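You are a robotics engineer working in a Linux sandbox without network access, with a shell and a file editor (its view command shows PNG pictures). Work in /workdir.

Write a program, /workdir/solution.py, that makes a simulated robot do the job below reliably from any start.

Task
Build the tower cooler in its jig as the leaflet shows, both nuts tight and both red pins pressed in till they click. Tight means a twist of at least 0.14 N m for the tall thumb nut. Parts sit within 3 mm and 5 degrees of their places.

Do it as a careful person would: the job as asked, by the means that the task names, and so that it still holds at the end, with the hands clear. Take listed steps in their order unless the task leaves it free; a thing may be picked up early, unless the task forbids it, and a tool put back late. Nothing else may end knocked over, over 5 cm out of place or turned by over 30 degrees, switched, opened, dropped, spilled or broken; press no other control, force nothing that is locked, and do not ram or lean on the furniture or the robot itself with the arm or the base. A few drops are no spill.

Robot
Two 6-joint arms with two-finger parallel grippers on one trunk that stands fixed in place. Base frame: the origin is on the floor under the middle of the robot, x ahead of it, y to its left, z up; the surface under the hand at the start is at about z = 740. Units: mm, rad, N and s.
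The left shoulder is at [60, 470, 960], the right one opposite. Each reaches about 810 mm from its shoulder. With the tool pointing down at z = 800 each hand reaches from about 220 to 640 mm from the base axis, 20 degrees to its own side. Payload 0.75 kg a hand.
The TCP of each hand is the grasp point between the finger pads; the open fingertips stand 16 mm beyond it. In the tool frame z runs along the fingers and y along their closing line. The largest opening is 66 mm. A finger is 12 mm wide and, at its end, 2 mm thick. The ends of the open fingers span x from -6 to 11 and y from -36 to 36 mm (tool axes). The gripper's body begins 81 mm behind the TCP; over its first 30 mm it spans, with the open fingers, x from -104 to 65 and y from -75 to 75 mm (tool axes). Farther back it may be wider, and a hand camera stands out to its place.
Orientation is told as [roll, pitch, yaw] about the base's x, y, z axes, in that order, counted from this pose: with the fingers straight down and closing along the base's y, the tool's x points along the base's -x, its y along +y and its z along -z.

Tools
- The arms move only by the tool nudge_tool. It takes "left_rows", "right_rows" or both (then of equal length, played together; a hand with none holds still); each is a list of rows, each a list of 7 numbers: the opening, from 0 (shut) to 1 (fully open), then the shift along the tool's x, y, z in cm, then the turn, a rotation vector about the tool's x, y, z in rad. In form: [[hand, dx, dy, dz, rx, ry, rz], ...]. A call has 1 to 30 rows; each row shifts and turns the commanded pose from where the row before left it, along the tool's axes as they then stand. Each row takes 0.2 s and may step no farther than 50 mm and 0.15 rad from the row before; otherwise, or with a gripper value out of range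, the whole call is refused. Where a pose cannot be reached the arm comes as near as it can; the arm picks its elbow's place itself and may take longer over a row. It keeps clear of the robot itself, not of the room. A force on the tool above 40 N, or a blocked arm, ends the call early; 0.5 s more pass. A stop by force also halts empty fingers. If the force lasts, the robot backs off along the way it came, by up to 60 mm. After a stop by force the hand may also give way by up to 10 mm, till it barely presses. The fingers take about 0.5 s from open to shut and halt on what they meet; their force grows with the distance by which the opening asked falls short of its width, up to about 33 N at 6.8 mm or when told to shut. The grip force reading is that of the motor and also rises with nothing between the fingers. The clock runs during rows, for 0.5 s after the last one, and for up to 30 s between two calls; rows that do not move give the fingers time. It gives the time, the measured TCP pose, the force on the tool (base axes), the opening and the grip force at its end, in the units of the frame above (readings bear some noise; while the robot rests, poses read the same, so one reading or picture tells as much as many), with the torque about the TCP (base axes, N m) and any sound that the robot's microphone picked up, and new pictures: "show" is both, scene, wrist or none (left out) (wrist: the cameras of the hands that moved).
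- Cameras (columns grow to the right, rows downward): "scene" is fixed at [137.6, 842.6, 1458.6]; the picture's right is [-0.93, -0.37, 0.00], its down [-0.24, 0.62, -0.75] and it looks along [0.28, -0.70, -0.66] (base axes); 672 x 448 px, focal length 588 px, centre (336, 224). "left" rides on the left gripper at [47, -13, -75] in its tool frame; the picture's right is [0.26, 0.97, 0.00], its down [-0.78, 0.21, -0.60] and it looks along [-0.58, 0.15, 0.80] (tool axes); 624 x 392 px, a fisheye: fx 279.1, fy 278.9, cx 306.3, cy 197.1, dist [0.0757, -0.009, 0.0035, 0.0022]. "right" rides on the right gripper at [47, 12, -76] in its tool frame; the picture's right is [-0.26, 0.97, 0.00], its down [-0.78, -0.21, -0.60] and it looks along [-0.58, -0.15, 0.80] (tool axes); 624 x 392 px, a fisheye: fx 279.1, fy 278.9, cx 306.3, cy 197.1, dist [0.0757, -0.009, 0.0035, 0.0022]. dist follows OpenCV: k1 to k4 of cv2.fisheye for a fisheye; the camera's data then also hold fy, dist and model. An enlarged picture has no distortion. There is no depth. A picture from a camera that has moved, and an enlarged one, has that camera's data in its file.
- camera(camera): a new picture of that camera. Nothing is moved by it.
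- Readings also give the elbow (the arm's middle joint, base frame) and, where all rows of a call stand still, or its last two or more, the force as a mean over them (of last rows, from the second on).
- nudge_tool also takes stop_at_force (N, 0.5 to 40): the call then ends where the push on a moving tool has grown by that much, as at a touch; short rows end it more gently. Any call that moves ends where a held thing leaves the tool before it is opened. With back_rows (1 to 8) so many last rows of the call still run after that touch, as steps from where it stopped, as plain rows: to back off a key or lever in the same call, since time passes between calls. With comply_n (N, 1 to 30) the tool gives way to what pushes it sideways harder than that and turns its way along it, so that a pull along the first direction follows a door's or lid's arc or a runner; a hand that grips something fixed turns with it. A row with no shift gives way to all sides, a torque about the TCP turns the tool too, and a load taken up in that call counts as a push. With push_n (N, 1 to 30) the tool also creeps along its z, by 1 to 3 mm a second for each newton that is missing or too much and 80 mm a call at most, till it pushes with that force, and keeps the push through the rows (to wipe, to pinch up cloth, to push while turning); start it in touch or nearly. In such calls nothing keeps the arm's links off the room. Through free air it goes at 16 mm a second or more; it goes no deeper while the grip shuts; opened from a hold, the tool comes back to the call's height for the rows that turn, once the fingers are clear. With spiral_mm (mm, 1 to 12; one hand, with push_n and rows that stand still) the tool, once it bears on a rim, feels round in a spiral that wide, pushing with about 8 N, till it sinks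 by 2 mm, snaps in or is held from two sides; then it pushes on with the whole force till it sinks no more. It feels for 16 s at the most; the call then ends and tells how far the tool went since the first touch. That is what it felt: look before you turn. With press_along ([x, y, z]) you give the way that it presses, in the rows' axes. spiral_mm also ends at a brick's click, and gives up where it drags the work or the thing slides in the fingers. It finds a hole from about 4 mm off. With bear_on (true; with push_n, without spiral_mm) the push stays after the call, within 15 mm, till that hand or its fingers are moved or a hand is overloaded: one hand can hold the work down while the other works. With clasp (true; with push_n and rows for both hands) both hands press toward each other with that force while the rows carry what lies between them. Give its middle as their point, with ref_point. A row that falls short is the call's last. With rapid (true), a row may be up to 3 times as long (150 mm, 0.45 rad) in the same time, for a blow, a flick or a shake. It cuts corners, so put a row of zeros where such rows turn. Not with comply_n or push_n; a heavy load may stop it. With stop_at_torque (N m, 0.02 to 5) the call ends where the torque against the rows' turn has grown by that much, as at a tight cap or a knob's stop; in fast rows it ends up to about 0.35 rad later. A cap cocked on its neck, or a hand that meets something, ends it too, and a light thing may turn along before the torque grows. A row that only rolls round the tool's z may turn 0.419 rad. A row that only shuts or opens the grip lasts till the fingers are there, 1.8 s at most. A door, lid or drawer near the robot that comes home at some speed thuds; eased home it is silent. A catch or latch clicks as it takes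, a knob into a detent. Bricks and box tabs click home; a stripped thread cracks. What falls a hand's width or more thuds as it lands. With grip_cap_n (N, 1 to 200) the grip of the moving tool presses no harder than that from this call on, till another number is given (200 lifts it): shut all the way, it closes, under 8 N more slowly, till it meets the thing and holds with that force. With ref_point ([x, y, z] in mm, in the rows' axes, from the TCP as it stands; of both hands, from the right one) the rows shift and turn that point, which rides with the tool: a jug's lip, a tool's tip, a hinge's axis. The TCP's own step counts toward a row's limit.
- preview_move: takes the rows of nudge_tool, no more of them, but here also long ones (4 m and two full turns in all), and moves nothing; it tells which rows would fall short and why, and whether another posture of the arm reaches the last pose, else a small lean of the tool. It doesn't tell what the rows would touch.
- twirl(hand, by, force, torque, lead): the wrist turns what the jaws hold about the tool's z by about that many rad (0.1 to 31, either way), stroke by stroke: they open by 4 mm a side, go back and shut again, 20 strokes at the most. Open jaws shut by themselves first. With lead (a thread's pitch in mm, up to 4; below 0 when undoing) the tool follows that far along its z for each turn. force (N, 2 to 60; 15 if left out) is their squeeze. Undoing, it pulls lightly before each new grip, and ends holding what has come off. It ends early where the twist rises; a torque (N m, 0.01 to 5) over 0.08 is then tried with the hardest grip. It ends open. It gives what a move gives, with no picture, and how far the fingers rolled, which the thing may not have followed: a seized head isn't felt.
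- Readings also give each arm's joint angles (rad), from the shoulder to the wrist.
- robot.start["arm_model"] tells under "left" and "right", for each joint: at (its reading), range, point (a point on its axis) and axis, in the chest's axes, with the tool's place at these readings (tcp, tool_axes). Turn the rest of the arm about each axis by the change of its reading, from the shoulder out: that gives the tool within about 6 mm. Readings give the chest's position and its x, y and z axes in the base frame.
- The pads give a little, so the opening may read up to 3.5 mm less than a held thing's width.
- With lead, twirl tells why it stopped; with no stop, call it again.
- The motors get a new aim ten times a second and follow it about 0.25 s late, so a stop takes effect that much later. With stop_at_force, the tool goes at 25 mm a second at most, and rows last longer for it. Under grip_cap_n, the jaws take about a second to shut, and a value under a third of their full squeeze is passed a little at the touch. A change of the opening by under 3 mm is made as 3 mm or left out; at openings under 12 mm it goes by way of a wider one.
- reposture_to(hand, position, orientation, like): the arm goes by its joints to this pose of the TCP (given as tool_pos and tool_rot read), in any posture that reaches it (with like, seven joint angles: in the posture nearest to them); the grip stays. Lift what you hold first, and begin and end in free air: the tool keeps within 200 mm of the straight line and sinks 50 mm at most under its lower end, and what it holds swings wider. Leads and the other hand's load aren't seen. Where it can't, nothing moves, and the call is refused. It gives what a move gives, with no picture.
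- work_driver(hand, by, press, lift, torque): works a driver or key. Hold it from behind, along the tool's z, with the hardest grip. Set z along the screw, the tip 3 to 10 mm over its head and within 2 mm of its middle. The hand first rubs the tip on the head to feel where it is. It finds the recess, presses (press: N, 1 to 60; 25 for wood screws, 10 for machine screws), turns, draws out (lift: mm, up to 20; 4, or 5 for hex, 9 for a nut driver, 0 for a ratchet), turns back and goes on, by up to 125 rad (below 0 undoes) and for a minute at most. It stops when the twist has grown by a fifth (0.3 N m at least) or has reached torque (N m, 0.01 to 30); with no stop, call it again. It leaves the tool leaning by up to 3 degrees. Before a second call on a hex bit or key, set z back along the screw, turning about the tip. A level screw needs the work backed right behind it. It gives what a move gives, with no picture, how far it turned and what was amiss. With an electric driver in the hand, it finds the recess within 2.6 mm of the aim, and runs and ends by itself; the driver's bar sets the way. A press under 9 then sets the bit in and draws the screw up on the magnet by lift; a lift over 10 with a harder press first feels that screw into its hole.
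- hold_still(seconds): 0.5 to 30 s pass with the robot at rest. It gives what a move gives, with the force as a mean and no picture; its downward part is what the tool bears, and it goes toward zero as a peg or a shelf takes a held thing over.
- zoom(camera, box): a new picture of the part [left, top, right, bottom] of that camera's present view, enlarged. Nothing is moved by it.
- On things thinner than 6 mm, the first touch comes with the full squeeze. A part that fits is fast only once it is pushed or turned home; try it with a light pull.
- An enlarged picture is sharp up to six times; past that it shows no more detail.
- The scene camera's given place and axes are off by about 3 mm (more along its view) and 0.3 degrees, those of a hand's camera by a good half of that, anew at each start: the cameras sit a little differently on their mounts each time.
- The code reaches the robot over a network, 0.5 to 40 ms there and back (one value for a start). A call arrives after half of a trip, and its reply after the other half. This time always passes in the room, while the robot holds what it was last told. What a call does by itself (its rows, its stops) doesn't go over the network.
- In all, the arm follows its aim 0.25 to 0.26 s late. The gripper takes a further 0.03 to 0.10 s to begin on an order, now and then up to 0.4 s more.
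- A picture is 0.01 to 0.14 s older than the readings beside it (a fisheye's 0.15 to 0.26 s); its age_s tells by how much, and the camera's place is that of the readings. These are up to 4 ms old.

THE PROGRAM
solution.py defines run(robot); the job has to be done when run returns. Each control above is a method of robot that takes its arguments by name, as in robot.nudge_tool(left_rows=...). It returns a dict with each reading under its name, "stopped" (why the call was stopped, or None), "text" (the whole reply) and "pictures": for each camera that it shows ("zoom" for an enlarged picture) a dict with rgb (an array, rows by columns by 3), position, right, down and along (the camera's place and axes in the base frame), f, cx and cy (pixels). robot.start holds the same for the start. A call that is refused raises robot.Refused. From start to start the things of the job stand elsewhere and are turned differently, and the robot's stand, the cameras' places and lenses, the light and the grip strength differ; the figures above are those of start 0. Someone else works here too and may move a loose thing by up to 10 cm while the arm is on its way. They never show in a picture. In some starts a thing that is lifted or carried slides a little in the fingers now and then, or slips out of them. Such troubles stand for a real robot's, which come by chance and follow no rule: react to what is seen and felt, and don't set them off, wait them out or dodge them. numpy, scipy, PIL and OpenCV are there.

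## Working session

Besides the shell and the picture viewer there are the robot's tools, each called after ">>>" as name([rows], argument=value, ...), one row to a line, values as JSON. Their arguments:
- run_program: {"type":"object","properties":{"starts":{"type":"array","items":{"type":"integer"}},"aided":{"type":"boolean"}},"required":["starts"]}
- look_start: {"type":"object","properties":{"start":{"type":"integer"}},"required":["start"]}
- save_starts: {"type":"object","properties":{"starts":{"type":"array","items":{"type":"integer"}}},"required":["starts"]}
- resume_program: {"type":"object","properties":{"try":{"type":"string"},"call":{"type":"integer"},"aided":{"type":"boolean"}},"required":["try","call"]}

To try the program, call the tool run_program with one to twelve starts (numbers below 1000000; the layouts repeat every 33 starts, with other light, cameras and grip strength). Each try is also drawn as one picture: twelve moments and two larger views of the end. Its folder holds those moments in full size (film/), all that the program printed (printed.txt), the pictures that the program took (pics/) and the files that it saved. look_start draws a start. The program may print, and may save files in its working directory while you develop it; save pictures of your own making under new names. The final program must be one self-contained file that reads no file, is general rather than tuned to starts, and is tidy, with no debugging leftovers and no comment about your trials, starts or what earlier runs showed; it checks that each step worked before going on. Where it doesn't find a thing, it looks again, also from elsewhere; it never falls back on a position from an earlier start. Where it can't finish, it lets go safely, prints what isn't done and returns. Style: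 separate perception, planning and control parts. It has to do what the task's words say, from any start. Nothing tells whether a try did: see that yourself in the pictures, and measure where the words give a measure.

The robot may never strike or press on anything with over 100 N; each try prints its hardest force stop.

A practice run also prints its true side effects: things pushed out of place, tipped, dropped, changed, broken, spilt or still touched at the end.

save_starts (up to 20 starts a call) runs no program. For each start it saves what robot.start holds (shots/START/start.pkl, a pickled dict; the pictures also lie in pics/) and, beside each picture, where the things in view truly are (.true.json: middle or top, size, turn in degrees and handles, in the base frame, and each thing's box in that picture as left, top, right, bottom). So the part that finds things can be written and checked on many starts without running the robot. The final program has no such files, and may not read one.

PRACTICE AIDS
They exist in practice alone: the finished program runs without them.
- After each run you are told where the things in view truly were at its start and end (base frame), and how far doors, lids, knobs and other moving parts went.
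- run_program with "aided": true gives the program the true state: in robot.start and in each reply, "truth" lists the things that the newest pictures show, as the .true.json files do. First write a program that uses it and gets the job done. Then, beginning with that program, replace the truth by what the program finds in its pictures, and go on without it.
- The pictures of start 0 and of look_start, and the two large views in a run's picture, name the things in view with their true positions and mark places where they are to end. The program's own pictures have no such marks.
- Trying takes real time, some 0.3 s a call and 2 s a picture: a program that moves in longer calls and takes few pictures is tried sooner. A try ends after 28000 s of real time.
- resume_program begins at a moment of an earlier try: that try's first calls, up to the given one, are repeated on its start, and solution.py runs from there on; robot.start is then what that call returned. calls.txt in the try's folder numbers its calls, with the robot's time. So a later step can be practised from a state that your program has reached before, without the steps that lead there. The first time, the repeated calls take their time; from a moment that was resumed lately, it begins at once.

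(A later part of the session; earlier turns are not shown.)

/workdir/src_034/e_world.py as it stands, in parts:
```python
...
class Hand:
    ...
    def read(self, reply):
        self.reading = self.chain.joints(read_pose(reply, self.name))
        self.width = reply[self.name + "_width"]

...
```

View /workdir/v/m.png

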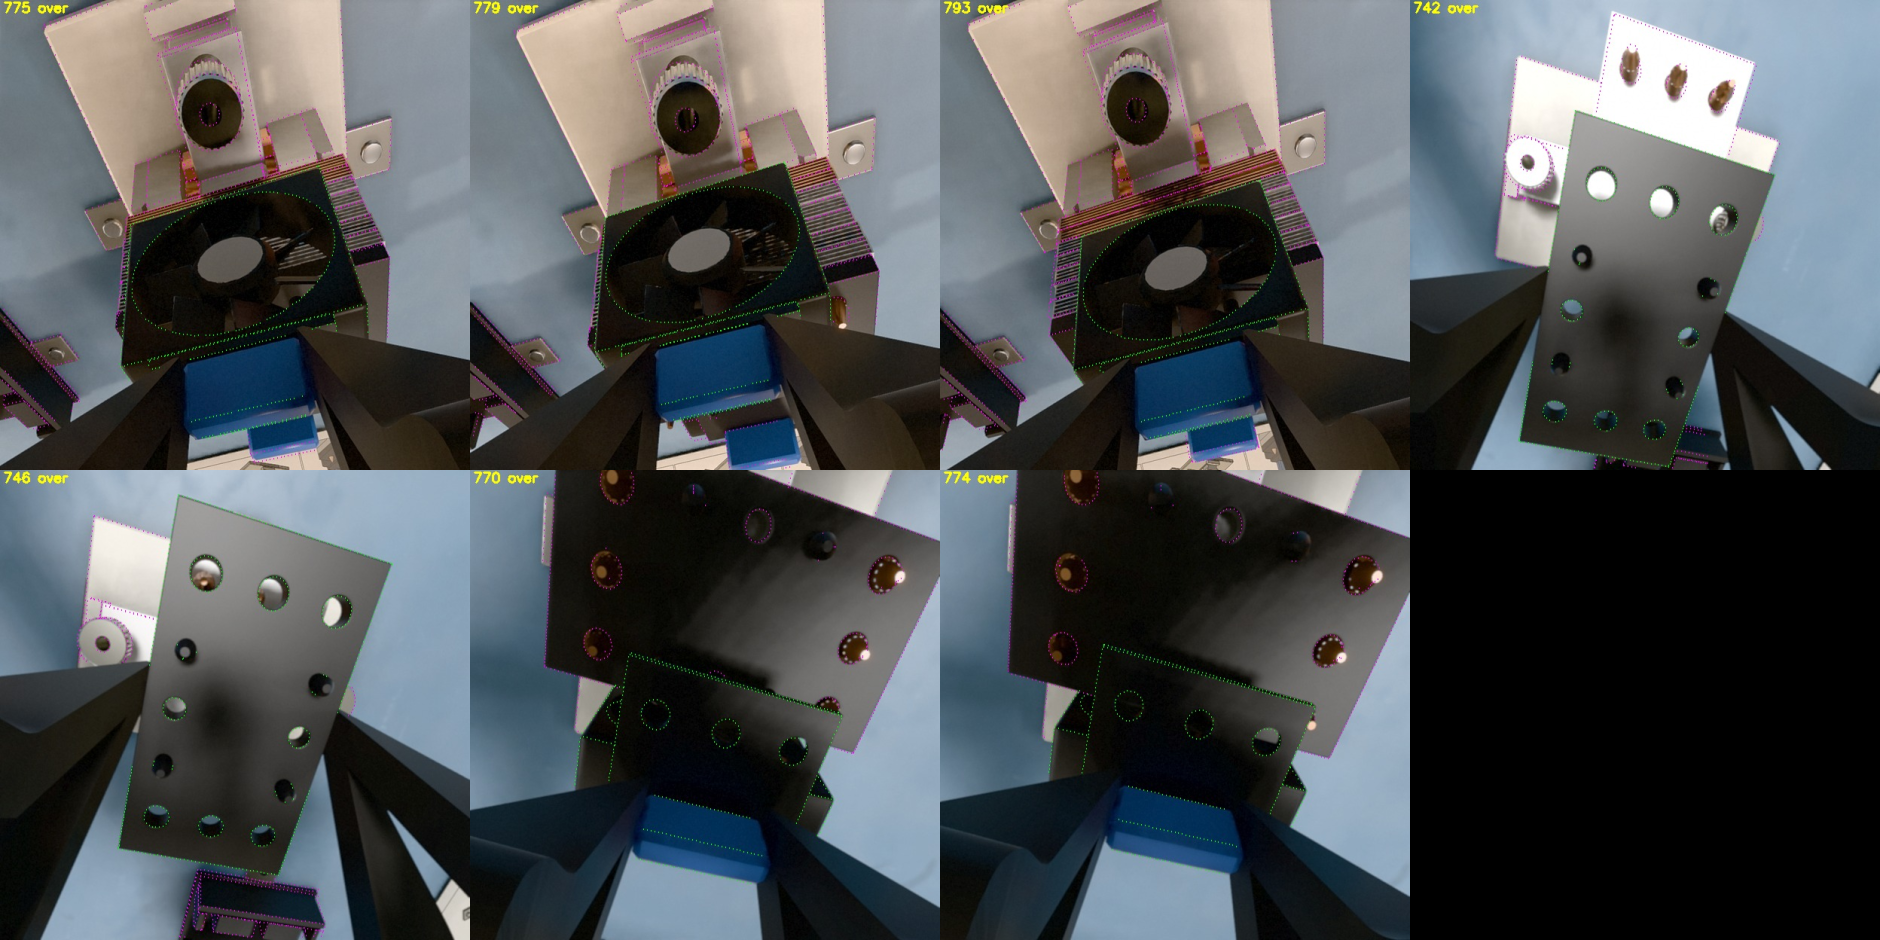

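```bash
cd /workdir; sed -n 1,108p src/b_parts.py; sed -n 141,266p src/b_parts.py; cat src/e_y_tower.py
```

```text
# =====================================================================================
# The things of the job: their shapes, where they can be gripped and where they belong
# =====================================================================================

def twice(half):
    return Shape().add(half, pose()).add(half, pose(rot_z(np.pi)))


def comb(shape, slots, half_slot, half_length, y, z, bevel=(0.0, 0.0)):
    """Teeth along x, with slots between them whose mouths are bevelled."""
    sides = [-half_length, *(x + s * half_slot for x in slots for s in (-1, 1)), half_length]
    for a, b in zip(sides[::2], sides[1::2]):
        left = [(a + bevel[0], z[1]), (a, z[1] - bevel[1])] if a > -half_length and bevel[0] else [(a, z[1])]
        right = [(b, z[1] - bevel[1]), (b - bevel[0], z[1])] if b < half_length and bevel[0] else [(b, z[1])]
        shape.prism([(a, z[0]), (b, z[0]), *right, *left], 1, *y)
    return shape


PIPE_PLACES = (-16.0, 0.0, 16.0)
RACK_PLACES = (-37.0, 0.0, 37.0)
LEG, STUD, PEG, PIPE_LENGTH = 32.0, 56.0, 17.0, 109.0
PACK_HEIGHT, JIG_FLOOR, JIG_TOP = 8.65, 6.3, 46.7


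def jig_shape():
    half = Shape().prism([(66.2, JIG_FLOOR), (76.1, JIG_FLOOR), (76.1, 15.5), (69, 15.5), (66.2, 8)], 1, -16, 16)
    half.prism([(35.5, JIG_FLOOR), (42.1, JIG_FLOOR), (42.1, JIG_TOP), (37.1, JIG_TOP), (35.5, 42.3)], 0, -27, 27)
    comb(half, PIPE_PLACES, 3.25, 27, (20.5, 35.5), (JIG_FLOOR, JIG_TOP), (1.7, 2.9))
    return twice(half.box(11.6, (55, 76.7), (0, 2), open_below=True)).box(80, 55.1, (1.2, JIG_FLOOR - 0.1))


def rack_shape():
    half = comb(Shape().box(46.8, (35.6, 42), (4, 35.7)), RACK_PLACES, 4.0, 46.8, (20.5, 35.6), (4, 35.7))
    return twice(half.box(11.6, (45, 66.7), (0, 1.3), open_below=True)).box(49.8, 45, (0, 4))


def block_shape():
    half = Shape().box(11.6, (38.8, 60.5), (0, 1.3), open_below=True).ring((0, 21.4, 15.5), 3.0)
    return twice(half).box(12.5, 38.8, (0, 15.5))


def leaflet_shape():
    """The origin is the middle of the board's foot; it leans back along x."""
    board = Shape().box((0, 3), 215, (0, 380))
    return Shape().add(board, pose(rot_y(rad(28.5)))).box((0, 200), 215, (0, 3), drawn=False)


def base_shape():
    half = Shape().box((25.3, 66), 11.6, (0, 3.5)).rod((STUD, 0, 3.5), (STUD, 0, 30), 2.75).ring((STUD, 0, 31), 2.1)
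    for y in (20, -20):
        half.line((0, y, 0), (25.3, y, 0), (25.3, y, 9.2))
    block = twice(half).box(25.3, 20, (0, 9.2), drawn=False)
    return comb(block, PIPE_PLACES, 3.1, 25.3, (-20, 20), (9.2, 14.2), (1.0, 2.8))


def pipe_shape():
    bend = [(0, LEG - 11.2 * (1 - np.sin(a)), 14.2 - 11.2 * np.cos(a)) for a in np.linspace(0, np.pi / 2, 4)]
    half, path = Shape(), [(0, 0, 3), *bend, (0, LEG, 101.2)]
    for a, b in zip(path, path[1:]):
        half.rod(a, b, 2.85)
    return twice(half.rod(path[-1], (0, LEG, PIPE_LENGTH), 2.85, 0.8))


def bridge_shape():
    half = Shape().box((46, 66), 11.9, (0, 10.6)).ring((STUD, 0, 15.5), 3.55)
    return twice(half).box(66, 14.8, (10.6, 15.5)).box(20.9, 14, (15.5, 35.7))


def nut_shape():
    shape = Shape().rod((0, 0, 0), (0, 0, 20), 7).rod((0, 0, 20.5), (0, 0, 32.6), 11)
    for z, radius in ((0, 7), (0, 3.2), (20.5, 11), (32.6, 11), (33, 3.2)):
        shape.ring((0, 0, z), radius)
    return shape


def plate_shape(height, hole):
    shape = Shape().box(25, 45, (0, height))
    for x, y in itertools.product(PIPE_PLACES, (-LEG, LEG)):
        shape.ring((x, y, height), hole)
    return shape


def cover_shape():
    half = Shape().ring((PEG, 0, 8), 2.85)
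    for y in (-15, 15):
        half.rod((PEG, y, 8), (PEG, y, 13), 2.45).rod((PEG, y, 13), (PEG, y, 16), 2.45, 1.0)
    return plate_shape(8.0, 3.55).add(twice(half), pose())


def fan_shape():
    """The lip points along -x."""
    shape = Shape().box(7.4, 30, (0, 60.3)).box((-25.9, 7.4), 22.3, (60.6, 63.7)).box((0.5, 7.4), 14, (63.7, 81.5))
    for y in (-15.1, 0, 15.1):
        shape.ring((-16.5, y, 63.7), 2.9)
    return shape.ring((-7.4, 0, 30), 28.2, (1, 0, 0), 32).ring((7.4, 0, 30), 28.2, (1, 0, 0), 32)


def pin_shape():
    shape = Shape().rod((0, 0, 0), (0, 0, 2.7), 0.9, 2.35).rod((0, 0, 2.7), (0, 0, 9.5), 2.35)
    shape.rod((0, 0, 9.5), (0, 0, 20.7), 7.05).rod((0, 0, 20.7), (0, 0, 22.7), 7.05, 5.55)
    return shape.ring((0, 0, 9.5), 7.05).ring((0, 0, 22.7), 5.55)


FINGER_TIP, FULL_OPENING, POKING_OPENING = 16.0, 66.0, 4.0
CAMERA_PLACES = ((47.0, 12.5, -75.5), (47.0, -12.5, -75.5))

def grips(spot, closing, width, leans, bite=0.0, cost=0.0, down=(0, 0, -1.0)):
    """Grips that lean by these degrees about the closing line.

    The fingertips end `bite` beyond the spot; without one, their lower corners are level with it."""
    found, closing, down = [], np.array(closing, float), np.array(down, float)
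    for lean in rad(np.array(leans, float)):
        z = rot_vec(closing * lean) @ down
        tip = spot + (bite * z if bite else -5.5 * abs(np.sin(lean)) * down)
        for y in (closing, -closing):
            found.append(Grip(pose(np.c_[np.cross(y, z), y, z], tip - FINGER_TIP * z), width, cost))
    return found


class Kind:
    """A sort of thing.

    `turns` counts the turns about z that leave the shape as it was; `rests` are its poses on a table,
    the usual one first."""

    def __init__(self, name, shape, count=1, turns=2, rests=(pose(),), holds=(), pitch=3.5):
        self.name, self.shape, self.count = name, shape.done(pitch), count
        self.rests = [shift(z=-carry(rest, self.shape.corners)[:, 2].min()) @ rest for rest in rests]
        self.twins = np.array([pose(rot_z(2 * np.pi * k / turns)) for k in range(turns)])
        self.round = turns > 2
        self.foot = self.shape.cloud[self.shape.cloud[:, 2] < 12][::3]
        self.grips = [Grip(grip.T, grip.width, grip.cost + self.blindness(grip)) for grip in holds]

    def blindness(self, grip):
        """How badly the hand's camera sees the held part: its foot hidden by the fingers, or a round one end on."""
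        hidden = [np.any([finger.hides(carry(inv(U), eye), carry(inv(grip.T @ U), self.foot), 1.0)
                          for finger, U in fingers_at(grip.width)], axis=0) for eye in CAMERA_PLACES]
        aside = np.arccos(abs(unit(carry(grip.T, CAMERA_PLACES[0]) - self.shape.middle)[2]))
        return 8 * np.mean(hidden) ** 2 + 12 * self.round * np.exp(-(aside / rad(32)) ** 2)

    def nearest_rest(self, W):
        """The way to rest on a table that is nearest to the pose W."""
        return max((rest @ twin for rest in self.rests for twin in self.twins), key=lambda rest: rest[2, :3] @ W[2, :3])

    def __repr__(self):
        return self.name


UPRIGHT, LYING, ON_SIDE, OVERTURNED = pose(), pose(rot_y(rad(90))), pose(rot_x(rad(90))), pose(rot_x(np.pi))
X_LINE, Y_LINE, Z_LINE = np.eye(3)
LEANS = (0, -7, 7, -14, 14, -21, 21, -28, 28, -35, 35, -42, 42)
SIDE_LEANS = np.array([50, 62, 76, 90, 105, 120])
PLATE_GRIPS = [g for y in (0, -12, 12) for g in grips((0, y, 1.2), X_LINE, 50, LEANS, cost=abs(y) / 8)]
PLATE_GRIPS += [g for y, z in ((0, 4.2), (-14, 4.2), (14, 4.2), (-26, 2), (26, 2))
                for g in grips((0, y, z), X_LINE, 50, LEANS, cost=5 + abs(y) / 8)]

NUT_HEAD, FAN_HOLE = 22.0, shift(-16.5, 0, 60.6)

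JIG = Kind("jig", jig_shape())
RACK = Kind("pipe rack", rack_shape())
BLOCK = Kind("pin block", block_shape())
LEAFLET = Kind("leaflet", leaflet_shape(), turns=1, pitch=12)
BASE = Kind("base", base_shape(), rests=(UPRIGHT, ON_SIDE), holds=[
    *(g for y in (0, -6, 6, -11, 11) for g in grips((0, y, 5.5), X_LINE, 50.6, LEANS, cost=abs(y) / 8)),
    *grips((0, 0, 2), Y_LINE, 40, LEANS, cost=1),
    *(g for side in (1, -1) for g in grips((0, -14 * side, 11), X_LINE, 50.6, side * SIDE_LEANS, 2, 3))])
PIPE = Kind("heat pipe", pipe_shape(), 3, rests=(LYING,), holds=(
    grips((0, LEG, 86), Y_LINE, 6, (*LEANS, -49, 49), bite=6)
    + [g for z in (85, 70) for g in grips((0, LEG, z), Y_LINE, 6, (-60, -52, -45, 45, 52, 60), 0.3, 4.0)]
    + [g for z in (35, 80) for side in (1, -1) for g in grips((0, LEG, z), Y_LINE, 6, side * SIDE_LEANS[1:], 1.2, 4.0)]
    + [g for side in (1, -1) for g in grips((0, 0, 3), Z_LINE, 6, LEANS[::2], 1.2, 4.0, side * X_LINE)]))
BRIDGE = Kind("bridge", bridge_shape(), rests=(UPRIGHT, ON_SIDE, OVERTURNED), holds=[
    *(g for z in (22, 27) for g in grips((0, 0, z), X_LINE, 42, LEANS, cost=(z - 22) / 8)),
    *(g for side in (1, -1) for g in grips((0, 0, 28.5), X_LINE, 42, side * SIDE_LEANS[:4], 4, 2)),
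    *grips((0, 0, 22), Y_LINE, 28, LEANS, cost=1), *grips((STUD, 0, 4), X_LINE, 20, range(120, 241, 15), 2, 5)])
NUT = Kind("thumb nut", nut_shape(), 2, 24, (LYING, UPRIGHT, OVERTURNED, pose(rot_y(rad(79)))), holds=(
    grips((0, 0, 26.5), Y_LINE, NUT_HEAD, range(0, 136, 5), bite=5)
    + grips((0, 0, 30), Y_LINE, NUT_HEAD, range(10, 35, 3), 3.5, 1.0)
    + grips((0, 0, 16.5), Z_LINE, 33, [0], 4, 1.0, X_LINE) + grips((0, 0, 9), Y_LINE, 14, (75, 90, 105), 4, 3.0)))
COPPER_PACK = Kind("copper pack", plate_shape(8.4, 3.35), 2, holds=PLATE_GRIPS)
ALUMINIUM_PACK = Kind("aluminium pack", plate_shape(8.4, 3.35), 5, holds=PLATE_GRIPS)
COVER = Kind("cover", cover_shape(), holds=PLATE_GRIPS)
FAN = Kind("fan", fan_shape(), 2, 1, (UPRIGHT, LYING, pose(rot_y(rad(-73))), ON_SIDE, inv(ON_SIDE)), (
    grips((4, 0, 66.5), X_LINE, 7, LEANS) + grips((4, 0, 68.5), Y_LINE, 28, LEANS, cost=1)
    + grips((4, 0, 73), Y_LINE, 28, (-60, -50, 50, 60), 0.3, 3) + grips((4, 0, 75), Y_LINE, 28, (73, 85), 3, 3)
    + [g for side in (1, -1) for g in grips((4, -6 * side, 74), X_LINE, 7, side * SIDE_LEANS[:2], 3, 3)]
    + [g for side in (1, -1) for g in grips((0, -24 * side, 30), X_LINE, 15, side * SIDE_LEANS[2:], 4, 3)]
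    + grips((-18, 0, 62.1), Z_LINE, 3.2, LEANS[:9], 3, 4, X_LINE)
    + grips((0, 0, 30), Y_LINE, 60, (*-SIDE_LEANS, *SIDE_LEANS[:3]), 3, 6)))
PIN = Kind("red pin", pin_shape(), 2, 24, (LYING, OVERTURNED), pitch=2.5,
           holds=grips((0, 0, 16), Y_LINE, 14, range(0, 136, 5), bite=2.5))
FIXTURES = (JIG, RACK, BLOCK, LEAFLET)
PACKS = (COPPER_PACK, ALUMINIUM_PACK)
PLATES = (*PACKS, COVER)
PARTS = (BASE, PIPE, BRIDGE, NUT, *PLATES, FAN, PIN)


class Seat:
    """Where a part is brought to in the jig (T), and where it ends (home).

    It first meets its `guide` `entry` above T, and may be let go `short` above T, to slide down. A nut
    or pin then has `travel` to go. A fan comes from `aside`, with its foot tilted away from the fins."""

    def __init__(self, kind, guide, x, z, entry, short=0.0, travel=0.0, yaw=0.0, aside=0.0):
        self.kind, self.guide, self.entry = kind, guide, entry
        self.short, self.travel, self.aside = short, travel, aside
        self.home = pose(rot_z(yaw), (x, 0, z))
        self.T = shift(z=travel) @ self.home
        if kind is FAN:
            self.T = self.home @ FAN_HOLE @ pose(rot_y(rad(-1.3))) @ inv(FAN_HOLE)
        self.mouth = (self.T @ FAN_HOLE if kind is FAN else self.T)[:3, 3] + entry * UP

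    def covers(self, other):
        """Whether this part locks the other one, which till then only stands or hangs in its place."""
        same_side = self.home[0, 3] * other.home[0, 3] > 0
        return self.kind is BRIDGE and other.kind is PIPE or self.kind is PIN and other.kind is FAN and same_side


def leaflet_steps():
    """The seats in the leaflet's order."""
    base, pipes, bridge, packs = 7.4, 16.6, 12.0, 47.5
    tips, cover = pipes + PIPE_LENGTH, packs + 7 * PACK_HEIGHT
    plates = [COPPER_PACK] * 2 + [ALUMINIUM_PACK] * 5 + [COVER]
    return [Seat(BASE, None, 0, base, JIG_TOP - base, 6),
            *(Seat(PIPE, None, x, pipes, JIG_TOP - pipes, 6) for x in PIPE_PLACES[::-1]),
            Seat(BRIDGE, BASE, 0, bridge, 26.5, 14),
            *(Seat(NUT, BASE, x, bridge + 15, 5.5, travel=6.3) for x in (-STUD, STUD)),
            *(Seat(kind, PIPE, 0, z, tips - z, min(20, cover - z))
              for kind, z in zip(plates, packs + PACK_HEIGHT * np.arange(8))),
            *(Seat(FAN, COVER, side * (PEG - FAN_HOLE[0, 3]), cover + 8 - FAN_HOLE[2, 3], 8, yaw=yaw, aside=side * 5)
              for side, yaw in ((1, 0), (-1, np.pi))),
            *(Seat(PIN, COVER, side * PEG, cover + 1.6, 6.5, travel=3) for side in (1, -1))]


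# =====================================================================================
# Perception: the tower so far, and the part in the hand
# =====================================================================================

class Tower:
    """The jig and the parts that have been put into it, by their seats."""

    def __init__(self, world):
        self.world, self.jig, self.parts = world, world.all(JIG)[0], {}

    def enter(self, seat, thing, target):
        """Note that the thing has been let go at this twin of the seat's pose."""
        self.parts[seat], thing.home, thing.thread = thing, seat.home @ inv(seat.T) @ target, None
        self.settle(seat, seat.travel)

    def settle(self, seat, height=0.0):
        """Take the seat's part to be in its place, but for the play that it has there."""
        thing = self.parts[seat]
        play = PIPE_IN_SLOT if thing.kind is PIPE else spread((0.5, 0.5, 0.2), (0.3, 0.3, 0.6))
        self.world.put(thing, shift(z=height) @ thing.home, play, self.jig)

    def see(self, view, apart=None):
        """Fit the jig together with all that is built in it."""
        whole, parts = Shape().add(JIG.shape, pose()), [thing for thing in self.parts.values() if thing is not apart]
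        for thing in parts:
            whole.add(thing.shape, thing.T)
        _fit = self.world.observe(view, self.jig, 0.3, shape=whole.done(1000), apart=parts)
        debug("jig fit", round(_fit.score, 2), _fit.samples, self.jig.T[:3, 3])

    def bias(self, view, seat):
        """How far the parts that guide into the seat stand off their places, at its mouth."""
        shifts = []
        for guide in (thing for thing in self.parts.values() if thing.kind is seat.guide):
            play = spread(0.1, (0.1, 0.4, 0.2)) if guide.kind is PIPE else spread((0.3, 0.3, 0), (0, 0, 0.2))
            self.world.loosen(guide, play)
            _fit = self.world.observe(view, guide, 0.5)
            shifts.append(carry(guide.T @ inv(guide.home), seat.mouth) - seat.mouth)
            debug("  guide", round(_fit.score, 2), _fit.samples, shifts[-1])
        return np.clip(np.mean(shifts or [np.zeros(3)], axis=0), -1.5, 1.5) * (1, 1, 0)

    def locate(self, view, seat, expected):
        """Fit the seat's part at the expected height, or wherever it shows better; gives whether it is seen."""
        world, thing = self.world, self.parts[seat]

        def place(height):
            doubt = spread((0.8, 0.8, 1.2), 2.0) if height == expected else spread((1.5, 1.5, 2), 4)
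            return world.put(thing, shift(z=height) @ thing.home, doubt, self.jig)

        def merit(height):
            fit = world.match(view, place(height))
            aside = norm(gap(self.jig.T @ thing.home, view.at @ fit.T)[:2])
            return fit.score * (aside < 6) + (height == expected) * (0.2 if thing.kind is PIPE else 0.06)

        self.see(view, thing)
        place(max([expected, *np.arange(0.01, seat.travel + seat.entry + 3, 3)], key=merit))
        fit = world.observe(view, thing, 0.42)
        debug("seated fit", round(fit.score, 2), fit.samples, show(gap(thing.home, thing.T)))
        debug_view(world, view, "seated")
        return fit.score >= 0.42 and self.height(seat) > -4.5

    def height(self, seat):
        """How high the seat's part is over its home."""
        return gap(self.parts[seat].home, self.parts[seat].T)[2]

    def in_line(self, seat):
        """Whether the seat's part stands upright in its guides, at whatever height."""
        off = gap(self.parts[seat].home, self.parts[seat].T)
        return norm(off[:2]) < 2.8 and norm(off[3:5]) < rad(7)

    def sits(self, seat, height=0.0):
        """Whether the seat's part is at this height over its home."""
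        thing = self.parts[seat]
        off = gap(shift(z=height) @ thing.home, thing.T)
        highest = 0.8 if thing.kind is FAN else 2.5
        return norm(off[:2]) < 2.5 and -3.5 < off[2] < highest and norm(off[3:]) < rad(4)


def play_in_grip(thing, shift_mm, turn_deg):
    """The covariance of a held part from its play about the pads, told in the tool's axes."""
    axes = adjoint(inv(thing.T) @ shift(z=FINGER_TIP - 5))
    return axes @ spread(np.array(shift_mm), np.array(turn_deg)) @ axes.T


def see_load(world, view, thing):
    """Fit the held part, which may have slid, swung or rolled in the fingers."""
    world.loosen(thing, play_in_grip(thing, (0.7, 0.1, 0.7), (0.4, 1.5, 0.4)))
    before = thing.T  # dev
    changes = [inv(thing.T) @ turn_about((0, 0, FINGER_TIP - 5), (0, swing, roll)) @ thing.T
               for swing in range(-24, 25, 6) for roll in ((0, -6, 6) if thing.kind is PIPE else (0,))]
    fit = world.match_widely(view, thing, play_in_grip(thing, (3, 0.3, 3), (1.5, 9, 4)), changes, 0.7)
    if fit.score > 0.3:
        world.accept(view, thing, fit)
    debug("load fit", round(fit.score, 2), fit.samples, show(gap(inv(before), inv(thing.T))))


def match_lying(world, view, thing):
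    """Fit a part on the table, which may have been nudged, and may lie tipped or on the edge of something."""
    world.loosen(thing, on_table(thing.T, 2.5, 6 if thing.kind.round else 2.5, 0))
    tilts = [turn_about(thing.shape.middle, 10 * rot_z(side)[:, 0] @ thing.T[:3, :3])
             for side in rad(np.arange(0, 360, 45))]
    on_end = thing.kind.round and abs(thing.T[2, 2]) > 0.99
    return world.match_widely(view, thing, about_middle(thing.shape, 2, 7), tilts, 0.0 if on_end else 0.55)
```

```bash
cd /workdir; cat > /tmp/c6.py <<'E'
import glob,re,sys,numpy as np
for f in sorted(glob.glob('/workdir/runs/03[45]*/log.txt')):
    L=open(f).read().split('\n'); on=False
    for l in L:
        if 'MOVE fan' in l and 'direct' in l: on=True; out=[f.split('/')[-2][:3]+f.split('start')[1][:-8].rjust(4),l.split(']')[0][1:].split()[0],l.split(']')[2].split()[0][0],'lean',l.split()[-1]]; w=None; seq=[]; fit=[]
        elif on:
            if 'gripped' in l: w=l.split()[3]
            elif w and 'load fit' in l: fit.append(l.split('load fit')[1].split()[0])
            elif w and 'eased' in l: seq.append('%.0f'%float(l.split()[-1]))
            elif w and '  at ' in l: z=float(l.split('at')[1].split(']')[0].split()[-1]); seq[-1]=seq[-1].split('@')[0]+'@%.0f'%z
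            elif 'rubbed' in l: seq.append('R')
            elif 'seated fit' in l or 'TROUBLE' in l:
                print(*out,w,*fit[:2],'|',*seq,'|',l.split(']',1)[1][:60]); on=False
E
python3 /tmp/c6.py
```

```text
034 173 857 r lean 7.0 6.0 0.69 0.69 | 1 1 1 -0@13 1@13 1@10 2@4 2@-1 7@-1 |  seated fit 0.63 471 [-1.1 -0.2 -1.4  0.   0.3 -0. ]
034 173 883 r lean 14.0 6.0 0.63 0.52 | 1 -1 -1 -0@14 0@14 -0@10 3@6 6@6 R@1 4@-2 |  seated fit 0.55 500 [-0.2  0.7 -1.4 -0.1  1.1 -0.8]
034  67 804 r lean 7.0 5.9 0.67 0.58 | 1 1 0 1@15 1@12 2@6 1@-1 4@-2 |  seated fit 0.54 500 [-0.8 -0.3 -1.4  0.1  0.  -0.5]
034  67 830 r lean 21.0 26.9 0.45 0.48 | 1 1 1 2@13 2@9 1@5 2@1 6@-1 |  seated fit 0.46 500 [-0.8  1.5 -0.9  0.3  2.4  0.7]
034  68 668 r lean 21.0 5.9 0.7 0.69 | 0 2 -1 0@12 2@7 1@4 3@0 |  seated fit 0.62 500 [-0.3 -0.  -1.4 -0.2  0.8 -0.3]
034  68 709 r lean 28.0 27.0 0.54 0.57 | 2 0 1 2@13 0@9 1@4 2@0 4@-1 |  seated fit 0.58 500 [-1.7  0.9 -0.8  0.3  1.4 -0. ]
034  69 707 l lean 0.0 26.8 0.53 0.48 | 1 0 2 2@13 1@12 2@10 2@10 2@9 3@9 14@8 R@8 12@8 R@8 1 1 -1 3@13 1@11 8@9 10@9 9@9 12@9 R@10 12@9 R@9 1 0 -1 13@18 10@17 10@17 19@17 15@17 18@17 R@9 18@8 R@7 |  TROUBLE Mishap('the fan would not go into its seat') 
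034  69 777 l lean 7.0 5.9 0.62 0.6 | 0 2 1 1@11 2@7 0@2 0@-0 2@-1 6@-2 |  seated fit 0.62 464 [-1.1 -1.2 -1.2  0.2 -0.   0.2]
034  69 821 l lean 7.0 5.9 0.66 0.67 | 1 1 0 2@12 1@10 1@5 6@-1 |  seated fit 0.75 500 [-0.1  0.7 -0.8 -0.2  1.4  0.1]
034  70 705 r lean 7.0 5.9 0.57 0.53 | 1 0 0 1@10 0@8 -0@8 3@6 2@1 7@-2 |  seated fit 0.56 500 [-0.8  0.1 -0.6  0.   0.6 -0.2]
034  70 735 r lean 14.0 5.9 0.61 0.57 | 1 1 1 1@14 1@12 0@10 1@10 0@9 4@9 1@2 6@0 |  seated fit 0.62 500 [-0.6 -1.2 -0.6  0.   0.4 -0. ]
034  71 882 r lean 28.0 27.1 0.54 0.5 | 0 -0 2 -0@11 -0@10 1@10 8@7 9@6 R@0 6@-0 |  seated fit 0.62 443 [-0.3  0.2 -0.5  0.2  0.4  0.5]
034  71 910 r lean 14.0 5.9 0.66 0.68 | 0 2 0 2@13 0@7 1@3 0@0 2@0 13@-0 |  seated fit 0.63 500 [-1.5 -0.7 -0.1 -0.2  0.  -0.1]
034  73 691 r lean 21.0 5.9 0.67 0.63 | 2 0 -1 1@9 2@6 1@3 2@-0 2@-2 12@-3 |  seated fit 0.58 500 [-0.6 -0.1 -2.1 -0.   0.2 -0.3]
034  73 718 r lean 7.0 5.9 0.61 0.58 | 0 2 1 1@11 0@10 0@9 1@8 1@4 1@-0 5@-0 |  seated fit 0.61 500 [-0.4  0.  -0.1  0.1  0.6  0.2]
034  75 675 r lean 7.0 5.9 0.65 0.57 | 2 1 1 1@13 1@9 1@4 2@1 5@-1 |  seated fit 0.6 500 [-0.8  0.6 -1.2 -0.1  1.1 -0.2]
034  75 701 r lean 14.0 5.9 0.65 0.6 | 2 1 1 1@13 1@9 1@4 3@1 6@1 |  seated fit 0.68 500 [-0.8 -1.   0.  -0.   1.2  0. ]
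034  81 840 r lean 21.0 6.1 0.76 0.59 | 2 2 2 2@12 2@10 -0@7 0@6 1@3 2@-0 7@-2 |  seated fit 0.56 500 [-0.3  1.1 -1.1  0.1  2.1 -0.4]
034  81 869 r lean 7.0 6.1 0.62 0.59 | 2 1 -0 0@12 -1@11 1@8 2@5 2@0 5@-2 |  seated fit 0.69 500 [-1.  -1.2 -1.7 -0.   0.1 -0. ]
034  82 752 r lean 42.0 5.9 0.86 0.66 | -0 0 -2 -0@6 -0@6 1@5 1@3 2@0 4@0 |  seated fit 0.63 500 [ 0.1  0.5 -0.7  0.2  0.4 -0.8]
034  82 779 r lean 28.0 5.9 0.73 0.72 | 2 2 2 0@13 1@12 1@7 1@4 2@1 11@-1 |  seated fit 0.67 500 [-0.9 -0.8 -0.6 -0.1  0.7  0.1]
034  83 718 l lean 35.0 27.0 0.6 0.55 | 1 1 2 2@12 4@10 2@5 5@1 |  seated fit 0.58 478 [ 0.4  0.3 -0.1 -0.1  0.1 -0.1]
034  83 760 l lean 7.0 5.9 0.53 0.59 | 1 2 1 1@13 1@12 1@8 1@3 3@1 5@-0 |  seated fit 0.61 500 [-1.4  0.9 -0.7 -0.1  0.1  0.3]
035 100 738 r lean 7.0 5.8 0.67 0.64 | 0 1 2 1@14 1@10 0@5 1@1 8@-2 |  seated fit 0.59 500 [-0.9  0.1 -1.   0.   0.2 -0.4]
035 100 764 r lean 21.0 26.9 0.47 0.52 | 0 0 0 1@14 1@9 2@7 6@7 R@6 16@6 R@5 14@4 15 19 25 32@32 34@32 34@32 |  TROUBLE Mishap('the right arm was stopped: stopped in row 1
035 100 812 r lean 28.0 None | |  TROUBLE Misplaced('the fan is not where it was') 
035 100 886 r lean 7.0 5.8 0.58 0.56 | 2 2 -0 1@12 1@11 1@9 2@8 2@4 -0@-0 8@-0 |  seated fit 0.62 500 [-1.5 -0.4 -0.6  0.1  0.3 -0. ]
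035 102 759 l lean 0.0 26.9 0.48 0.48 | 7 9 14 16@24 20@24 21@24 26@23 30@23 |  TROUBLE Mishap('the left arm was stopped: stopped in row 1 
035 102 794 l lean 7.0 6.0 0.57 0.5 | 0 1 1 1@13 1@8 1@5 1@-0 5@-2 |  seated fit 0.58 500 [-1.  -1.4 -1.8  0.2  0.6 -0.2]
035 102 838 l lean 7.0 6.0 0.56 0.57 | 0 0 2 1@13 1@8 1@5 6@1 |  seated fit 0.67 500 [-0.7  1.2  1.   0.1  2.6  0.2]
035 105 808 r lean 35.0 6.0 0.72 0.73 | 1 2 0 2@11 0@11 1@9 1@8 1@3 4@-0 |  seated fit 0.61 500 [-1.  -0.2 -0.8 -0.3  0.2 -0.6]
035 105 836 r lean 14.0 6.0 0.68 0.63 | 2 1 2 2@13 -0@11 1@10 0@8 0@5 1@3 10@0 |  seated fit 0.62 500 [-1.7 -0.9 -0.1 -0.1 -0.1 -0.1]
035 106 724 r lean 21.0 5.8 0.65 0.67 | 2 2 -2 1@12 1@11 0@10 0@10 1@6 1@3 6@-1 |  seated fit 0.57 500 [-0.3  0.5 -1.  -0.   1.7 -0.3]
035 106 752 r lean 7.0 5.8 0.59 0.59 | 1 1 1 1@12 -0@10 -1@9 -0@7 2@4 1@1 9@-0 |  seated fit 0.62 500 [-1.2 -1.2 -0.9  0.1  0.3  0.1]
035 111 700 r lean 21.0 5.9 0.65 0.59 | -1 0 1 1@13 2@11 0@6 2@1 4@-1 |  seated fit 0.55 500 [-0.3  0.3 -1.1  0.1 -0.  -0.6]
035 111 728 r lean 7.0 5.9 0.58 0.64 | 2 1 -0 1@14 0@7 1@3 2@1 11@0 |  seated fit 0.62 407 [-0.4 -0.7 -1.4  0.   0.1 -0.5]
035 112 856 r lean 28.0 5.8 0.66 0.66 | 1 0 1 1@10 2@6 2@4 1@3 5@-0 |  seated fit 0.54 500 [-0.2  0.  -1.6 -0.1  0.5 -0.4]
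035 112 883 r lean 14.0 5.8 0.54 0.52 | 1 1 -1 1@12 1@10 1@10 1@10 2@6 5@1 |  seated fit 0.59 500 [-1.1 -0.5 -0.1 -0.   1.6  0.1]
035 113 724 r lean 7.0 6.2 0.63 0.52 | 1 1 0 1@6 -2@7 7@5 R@4 11@4 R@-3 5@-3 |  seated fit 0.55 500 [-1.3  0.8 -1.9 -0.1  1.3 -0.3]
035 113 752 r lean 28.0 6.2 0.54 0.52 | 1 1 -1 1@14 1@13 2@11 2@7 1@3 4@-0 |  seated fit 0.76 500 [-0.  -0.1 -0.6 -0.1  0.5  0.7]
035 115 1006 r lean 42.0 5.9 0.83 0.82 | -1 -0 1 -1@12 1@12 0@12 -0@8 1@5 -0@5 2@1 7@1 |  seated fit 0.6 500 [-0.8  0.5 -1.1  0.2  2.  -0.1]
035 115 1035 r lean 28.0 5.9 0.69 0.65 | 1 1 1 1@12 0@11 1@10 3@9 4@9 13@8 R@8 2@1 10@0 |  seated fit 0.62 500 [-1.3 -0.1 -0.5 -0.1  0.3  0. ]
035 118 704 r lean 7.0 6.0 0.6 0.56 | 0 1 1 -0@13 1@12 1@10 1@7 2@4 11@-0 |  seated fit 0.62 500 [-1.1 -0.5 -0.6  0.5  0.6 -0.2]
035 118 731 r lean 21.0 5.8 0.58 0.55 | 1 1 -1 0@10 -0@10 0@9 1@8 1@3 1@1 8@-0 |  seated fit 0.54 500 [-0.5  0.2 -0.7 -0.1  1.4 -0.2]
035 140 850 r lean 7.0 6.1 0.6 0.59 | 0 1 1 0@10 1@9 1@9 2@6 2@0 5@-0 |  seated fit 0.59 500 [-0.9 -0.1 -1.4  0.1  1.1  0.2]
035 140 876 r lean 14.0 6.1 0.59 0.55 | 1 2 0 0@12 1@9 7@6 R@5 8@-3 |  seated fit 0.48 500 [-0.3 -0.3 -0.9  0.2  0.  -0.5]
035 206 821 r lean 14.0 5.9 0.68 0.68 | 1 0 -2 1@11 0@9 1@7 2@6 10@6 R@6 12@5 R@6 1 1 -1 1@11 -1@8 -0@8 3@7 1@2 9@-1 |  seated fit 0.56 500 [-0.5  0.1 -0.9  0.   0.1 -0.3]
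035 206 861 r lean 7.0 5.9 0.64 0.69 | 1 0 1 1@12 1@12 0@8 1@4 3@-0 5@-1 |  seated fit 0.67 500 [-1.1 -0.9 -0.9 -0.3  2.1 -0.1]
035  99 848 r lean 42.0 6.1 0.85 0.73 | 1 5 4 6@8 6@8 10@7 R@8 1@6 1@2 8@-0 |  seated fit 0.74 495 [-1.4 -0.4  0.2 -0.1 -0.1 -0.2]
035  99 893 l lean 7.0 6.1 0.65 0.68 | 1 1 -0 1@15 1@13 1@12 2@10 -0@3 -0@1 1@1 5@0 |  seated fit 0.71 500 [-0.5  1.2 -0.6 -0.  -0.1  0.1]
```

```bash
cd /workdir; L(){ echo "== $1 $2-$3"; grep -v "blob\|plate \|centre\|EXTRA.*stopped\|jig fit\|guide" runs/035_start$1/log.txt | awk -F'[][ ]' -v a=$2 -v b=$3 '$2>=a && $2<=b' | cut -c1-200; }; L 99 390 412 | grep -v eased; L 100 331 352| grep -v eased; L 102 340 362| grep -v eased; L 105 885 925 | grep -v "  at"; L 112 950 1000 | grep -v "  at \|eased"
```

```text
== 99 390-412
[390 540] wrung 0.49 4 0.283 20.5 29.4 [2.3 3.8 3. ] False
[391 540] wrung 0.48 4 0.341 20.8 29.2 [2.6 1.8 3. ] False
[392 542] twists 0.47 0.06 [0.12 0.34 0.19 0.13 0.31]
[395 547] seated fit 0.71 153 [ 0.2  0.3 -0.2 -2.7  0.8 -1.1]
[395 547] nut height -0.20722065033807624
[396 547] CHECKPOINT 6 call 396 cpu 63 wall 843
[396 547] MOVE thumb nut [ 678.26 -381.47  751.01] right relay 5.9 [ 355.  -121.3  751. ] lean 15.0 90.0
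[398 555] second opinion 0.02 None
[398 555] pick fit thumb nut 0.02 364 [0. 0. 0. 0. 0. 0.]
[398 555] TROUBLE Misplaced('the thumb nut is not where it was') 
[402 560] MOVE thumb nut [ 726.21 -426.24  750.  ] right relay 7.0 [ 355.  -121.3  751. ] lean 31.0 110.0
[404 565] second opinion 0.64 (0.64, np.float64(0.0), 0)
[404 565] pick fit thumb nut 0.64 338 [ 0.3 -0.3  1.3 -0.6 -0.1  0.1]
[410 570] gripped 20.5 28.7 [ 1.9 -1.3  1.   0.3  0.3 -0.3]
[412 572] load fit 0.69 320 [-0.8  0.1 -0.5  0.5  1.   0.4]
== 100 331-352
[335 459] TROUBLE Misplaced('the thumb nut is not where it was') 
[339 465] MOVE thumb nut [ 540.22 -115.26  756.3 ] right direct 6.7 lean 31.0 31.0
[341 471] second opinion 0.15 None
[341 471] pick fit thumb nut 0.15 314 [0. 0. 0. 0. 0. 0.]
[341 471] TROUBLE Misplaced('the thumb nut is not where it was') 
[349 485] examined [ 574.61 -138.38  755.87] [(thumb nut, np.float64(0.67), array([ 570.92, -178.05,  751.  ]), array([0., 1., 0.])), (cover, np.float64(1.43), array([ 574.43, -139.29,  748.  ]), arra
[349 485] examined [ 574.61 -138.38  755.87] [(thumb nut, np.float64(0.25), array([ 555.54, -103.77,  751.  ]), array([-0.26,  0.97, -0.  ]))]
== 102 340-362
[341 499] MOVE thumb nut [331.96 -48.02 751.  ] left direct 6.4 lean 25.0 65.0
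[344 507] widely 0.43 0.57
[344 507] second opinion 0.57 (0.44, np.float64(4.0), 1)
[344 507] pick fit thumb nut 0.57 372 [ 0.1 -0.6  1.9 -1.1  3.1  0.2]
[350 513] TROUBLE Misplaced('the thumb nut is not where it was') 
[355 523] MOVE thumb nut [331.98 -45.97 750.  ] right relay 6.4 [269.94 -46.24 751.  ] lean 1.0 80.0
[357 534] second opinion 0.53 (0.59, np.float64(11.0), 3)
[357 534] pick fit thumb nut 0.53 386 [ 0.1 -0.6  0.3 -0.4  0.1  0.1]
== 105 885-925
[885 1195]   eased [0.68 0.04 3.16] 5.2
[886 1198] rubbed 2
[887 1199]   eased [0.56 0.37 6.24] 5.6
[888 1202] rubbed 3
[889 1203]   eased [0.74 0.72 9.63] 7.7
[890 1203] load fit 0.81 51 [-0.7  0.  -0.   0.1  2.2 -0.3]
[893 1207] seated fit 0.85 92 [ 0.2 -0.2  3.9 -0.2 -2.  -0. ]
[893 1207] poke right 24.000000000000004
[895 1209] pick fit red pin 0.85 112 [ 0.4  0.  -0.1 -0.  -0.2  0.2]
[896 1210]   eased [ 0.97 -1.37 -1.74] 1.1
[897 1211]   eased [ 1.17 -0.99 -0.31] 2.4
[898 1212]   eased [ 0.59 -0.5  -0.43] 2.3
[899 1213]   eased [ 0.59 -0.11  0.18] 2.0
[900 1213]   eased [0.99 0.66 0.55] 6.4
[901 1214] pushed 8 [-2.75 -3.07 15.54] [ 1.1  1.3 10.5] 0
[902 1216] pushed 14 [-3.34 -3.67 15.22] [-1.3 -1.7 11.2] 0
[903 1217] pushed 20 [-3.93 -4.49 14.33] [ 3.   2.5 18.3] 0
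[904 1218] pushed 25 [-4.12 -4.68 14.32] [ 2.4  3.1 20. ] 0
[905 1219] pushed 29 [-4.32 -4.99 14.12] [ 6.4  5.9 22.9] 0
[906 1220] pushed 33 [-4.69 -5.6  14.2 ] [ 2.3  1.7 22.8] 0
[908 1222] TROUBLE Mishap('the pin has not clicked') 
[911 1224] seated fit 0.86 93 [ 0.1 -0.   3.2 -1.3 -1.5 -0.4]
[911 1224] poke right 24.000000000000004
[913 1226] pick fit red pin 0.45 113 [ 0.   0.1 -0.1  0.2 -0.  -0.1]
[914 1228]   eased [-0.56 -2.22  0.92] 1.8
[915 1228]   eased [-0.55 -2.54  0.61] 2.2
[916 1229]   eased [ 0.52 -1.94  0.37] 2.1
[917 1230]   eased [ 0.83 -1.35  0.17] 0.5
[918 1231]   eased [ 1.1  -0.44  1.61] 1.5
[919 1231]   eased [ 0.49 -0.04  2.31] 2.1
[920 1232]   eased [1.38 0.74 3.86] 6.1
[921 1233] EXTRA nudge_tool {'heard': 'snap'}
[921 1233] pushed 8 [-1.32 -2.12 14.97] [1.  0.5 8.1] 1
[924 1236] seated fit 0.86 92 [ 0.6 -0.2  0.8 -1.9 -2.8  0.1]
[925 1236] CHECKPOINT 18 call 925 cpu 110 wall 2048
== 112 950-1000
[950 1250] load fit 0.74 47 [-0.6  0.   0.1  0.   2.3  0.2]
[953 1254] seated fit 0.84 92 [ 0.4  0.3  4.1 -0.3 -1.3  0.6]
[953 1254] poke right 19.999999999999993
[955 1256] pick fit red pin 0.82 115 [-0.8  0.1  0.5 -0.3 -0.3 -0.3]
[963 1264] pushed 8 [-0.53 -0.74 16.69] [-1.4 -4.1  8. ] 0
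[964 1265] pushed 14 [-0.93 -0.94 16.39] [ 0.4  0.3 11.1] 0
[965 1266] pushed 20 [-2.25 -2.34 14.42] [ 0.2 -1.5 13.7] 0
[966 1267] pushed 25 [-3.33 -4.04 11.92] [ 2.1  0.5 19.2] 0
[967 1268] pushed 29 [-3.13 -4.04 11.81] [ 1.9  1.6 21.7] 0
[968 1269] pushed 33 [-3.02 -4.13 11.81] [ 3.6  1.8 23.7] 0
[970 1272] TROUBLE Mishap('the pin has not clicked') 
[973 1273] seated fit 0.85 92 [ 0.4  0.1  3.5 -1.8 -1.3  0.1]
[973 1273] poke right 19.999999999999993
[975 1275] pick fit red pin 0.39 112 [-0.1 -0.  -0.1  0.2  0.2  0.2]
[984 1282] EXTRA nudge_tool {'heard': 'snap'}
[984 1282] pushed 8 [-0.78  0.02 14.9 ] [-2.2 -2.6  8.3] 1
[987 1285] seated fit 0.85 94 [ 0.7  0.1  0.9 -2.2 -2.6  0. ]
[988 1285] CHECKPOINT 18 call 988 cpu 92 wall 2212
[989 1285] seated fit 0.77 500 [-0.  -0.1 -0.6  0.1  0.8  0.2]
[989 1285] MOVE red pin [ 545.31 -461.29  747.05] right relay 5.7 [305.66  -5.49 747.05] lean 0.0 90.0
[991 1297] second opinion 0.05 None
[991 1297] pick fit red pin 0.05 243 [0. 0. 0. 0. 0. 0.]
[991 1297] TROUBLE Misplaced('the red pin is not where it was') 
[997 1307] seated fit 0.6 500 [-2.  -0.1 -2.3  0.   1.7  0.1]
[997 1307] MOVE red pin [ 575.04 -549.66  747.05] right relay 5.7 [305.66  -5.49 747.05] lean 0.0 90.0
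[1000 1322] second opinion 0.8 (0.81, np.float64(0.0), 0)
[1000 1322] pick fit red pin 0.8 239 [ 0.  -0.8  2.7  0.5  0.   0. ]
```

```bash
cd /workdir; cat > /tmp/c7.py <<'E'
import glob,re,sys,numpy as np
for f in sorted(glob.glob('/workdir/runs/03[145]*/log.txt')):
    L=open(f).read().split('\n')
    for i,l in enumerate(L):
        if '] poke' in l:
            prev=[m for m in L[max(0,i-4):i] if 'seated fit' in m]
            seq=[]; 
            for m in L[i+1:]:
                if 'pick fit' in m: kind=m.split('pick fit')[1][:5]
                if 'pushed' in m:
                    a=m.split('pushed')[1]; n=[float(x) for x in re.findall(r'-?\d+\.?\d*',a)]; seq.append('%d:(%.0f,%.0f,%.0f)%.0f'%(n[0],n[1],n[2],n[3],n[6]))
                if 'snap' in m: seq.append('SNAP')
                if 'TROUBLE' in m or 'seated fit' in m: break
            if len(seq)>5 or 'TROUBLE' in m: print(f.split('/')[-2][:3]+f.split('start')[1][:-8].rjust(4),l[:l.index('.')+0],kind,prev[-1].split('seated fit')[1] if prev else '',*seq,'TROUBLE' in m)
E
python3 /tmp/c7.py; grep -c "] poke" runs/03[145]*/log.txt | awk -F: '{s+=$2} END{print s}'
```

```text
031  38 [968 1303] poke right 19  red   0.86 96 [-0.2  0.1  4.   0.4 -3.   0.6] 8:(-2,0,18)11 14:(-4,-2,16)9 20:(-4,-2,15)12 25:(-5,-3,14)19 29:(-5,-3,14)20 33:(-5,-3,14)22 True
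031  39 [940 1237] poke right 24  red   0.85 95 [ 0.2 -0.2  3.8 -0.3 -2.9  0. ] 8:(-3,-2,17)9 14:(-4,-4,14)14 20:(-5,-4,13)19 25:(-5,-5,13)19 29:(-5,-5,13)22 33:(-6,-5,13)26 True
031  43 [988 1359] poke left 24  red   0.8 90 [ 0.6 -0.4  4.5 -0.5 -0.3 -0.3] 8:(-3,2,18)8 14:(-4,3,17)10 20:(-5,5,15)16 25:(-6,6,14)21 29:(-6,6,14)21 33:(-6,6,14)26 True
031  49 [1190 1526] poke right 27  red   0.91 74 [ 0.   1.   3.3 -0.9 -4.6  0.4] 8:(-3,-2,16)10 14:(-4,-3,14)14 20:(-5,-5,12)17 25:(-6,-6,11)18 29:(-6,-6,11)18 33:(-6,-6,11)21 True
031  49 [1209 1546] poke right 32  red   0.86 88 [ 0.3 -0.3  3.7  0.2 -0.8  0.1] 8:(-4,-4,17)7 14:(-5,-5,16)10 20:(-7,-7,15)13 25:(-7,-7,13)20 29:(-7,-8,12)22 33:(-8,-8,12)24 True
031  49 [1274 1626] poke right 24  red   0.9 88 [ 0.3 -0.1  4.2 -1.2 -3.5 -0.3] 8:(-3,-3,16)5 14:(-3,-3,16)10 20:(-5,-4,13)14 25:(-6,-4,12)19 29:(-6,-4,12)22 33:(-6,-5,12)24 True
031   8 [1212 1969] poke right 7  red   0.91 90 [ 0.6 -0.3  4.3 -0.3 -0.5 -0.1] 8:(0,1,16)9 14:(-1,1,15)12 20:(-2,0,14)14 25:(-2,1,13)17 29:(-3,1,13)22 SNAP 33:(-3,1,13)22 False
034  71 [963 1254] poke right 19  red   0.88 92 [-0.1 -0.4  3.8 -0.6 -1.3 -0.3] 8:(-1,-2,17)11 14:(-3,-4,15)11 20:(-2,-4,14)13 25:(-3,-5,13)18 29:(-3,-5,13)20 33:(-3,-5,13)23 True
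034  81 [943 1244] poke right 15  red   0.85 92 [ 0.1  0.6  3.8 -0.4  0.3  0.1] 8:(-1,1,17)7 14:(-2,-1,16)16 20:(-2,-2,15)12 25:(-3,-3,14)18 29:(-3,-3,14)17 33:(-3,-3,13)21 SNAP False
034  82 [836 1114] poke right 32  red   0.91 89 [ 0.4 -0.2  4.1 -0.1 -3.   0.3] 8:(-5,-3,16)9 14:(-6,-5,15)10 20:(-7,-6,14)15 25:(-8,-7,13)16 29:(-8,-6,12)22 33:(-8,-7,12)23 True
034  82 [855 1133] poke right 32  red   0.88 90 [ 0.6 -0.4  4.5  0.4 -0.3  0.2] 8:(-3,-5,15)9 14:(-4,-5,14)10 20:(-6,-7,12)16 25:(-6,-7,12)19 29:(-6,-7,12)23 33:(-6,-8,12)23 True
035 105 [893 1207] poke right 24  red   0.85 92 [ 0.2 -0.2  3.9 -0.2 -2.  -0. ] 8:(-3,-3,16)10 14:(-3,-4,15)11 20:(-4,-4,14)18 25:(-4,-5,14)20 29:(-4,-5,14)23 33:(-5,-6,14)23 True
035 112 [953 1254] poke right 19  red   0.84 92 [ 0.4  0.3  4.1 -0.3 -1.3  0.6] 8:(-1,-1,17)8 14:(-1,-1,16)11 20:(-2,-2,14)14 25:(-3,-4,12)19 29:(-3,-4,12)22 33:(-3,-4,12)24 True
035 112 [1043 1374] poke left 15  red   0.8 94 [ 0.3 -0.1  3.9  0.8 -0.2 -0. ] 8:(0,1,17)8 14:(-2,3,15)9 20:(-2,3,14)19 25:(-2,3,14)20 29:(-3,4,12)16 SNAP 33:(-3,4,12)22 False
035 115 [1095 1421] poke right 32  red   0.83 96 [ 0.6 -0.7  4.6  0.  -3.6 -0.5] 8:(-4,-4,16)9 14:(-5,-5,15)9 20:(-6,-6,14)14 25:(-7,-6,13)18 29:(-7,-6,12)23 33:(-7,-6,12)23 True
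035 115 [1241 1617] poke left 24  red   0.93 90 [ 0.4  0.2  3.7  0.1 -0.1  0.6] 8:(-3,2,17)13 14:(-4,3,16)10 20:(-5,4,13)19 25:(-6,4,13)19 29:(-5,4,13)24 33:(-6,5,13)26 True
78
```

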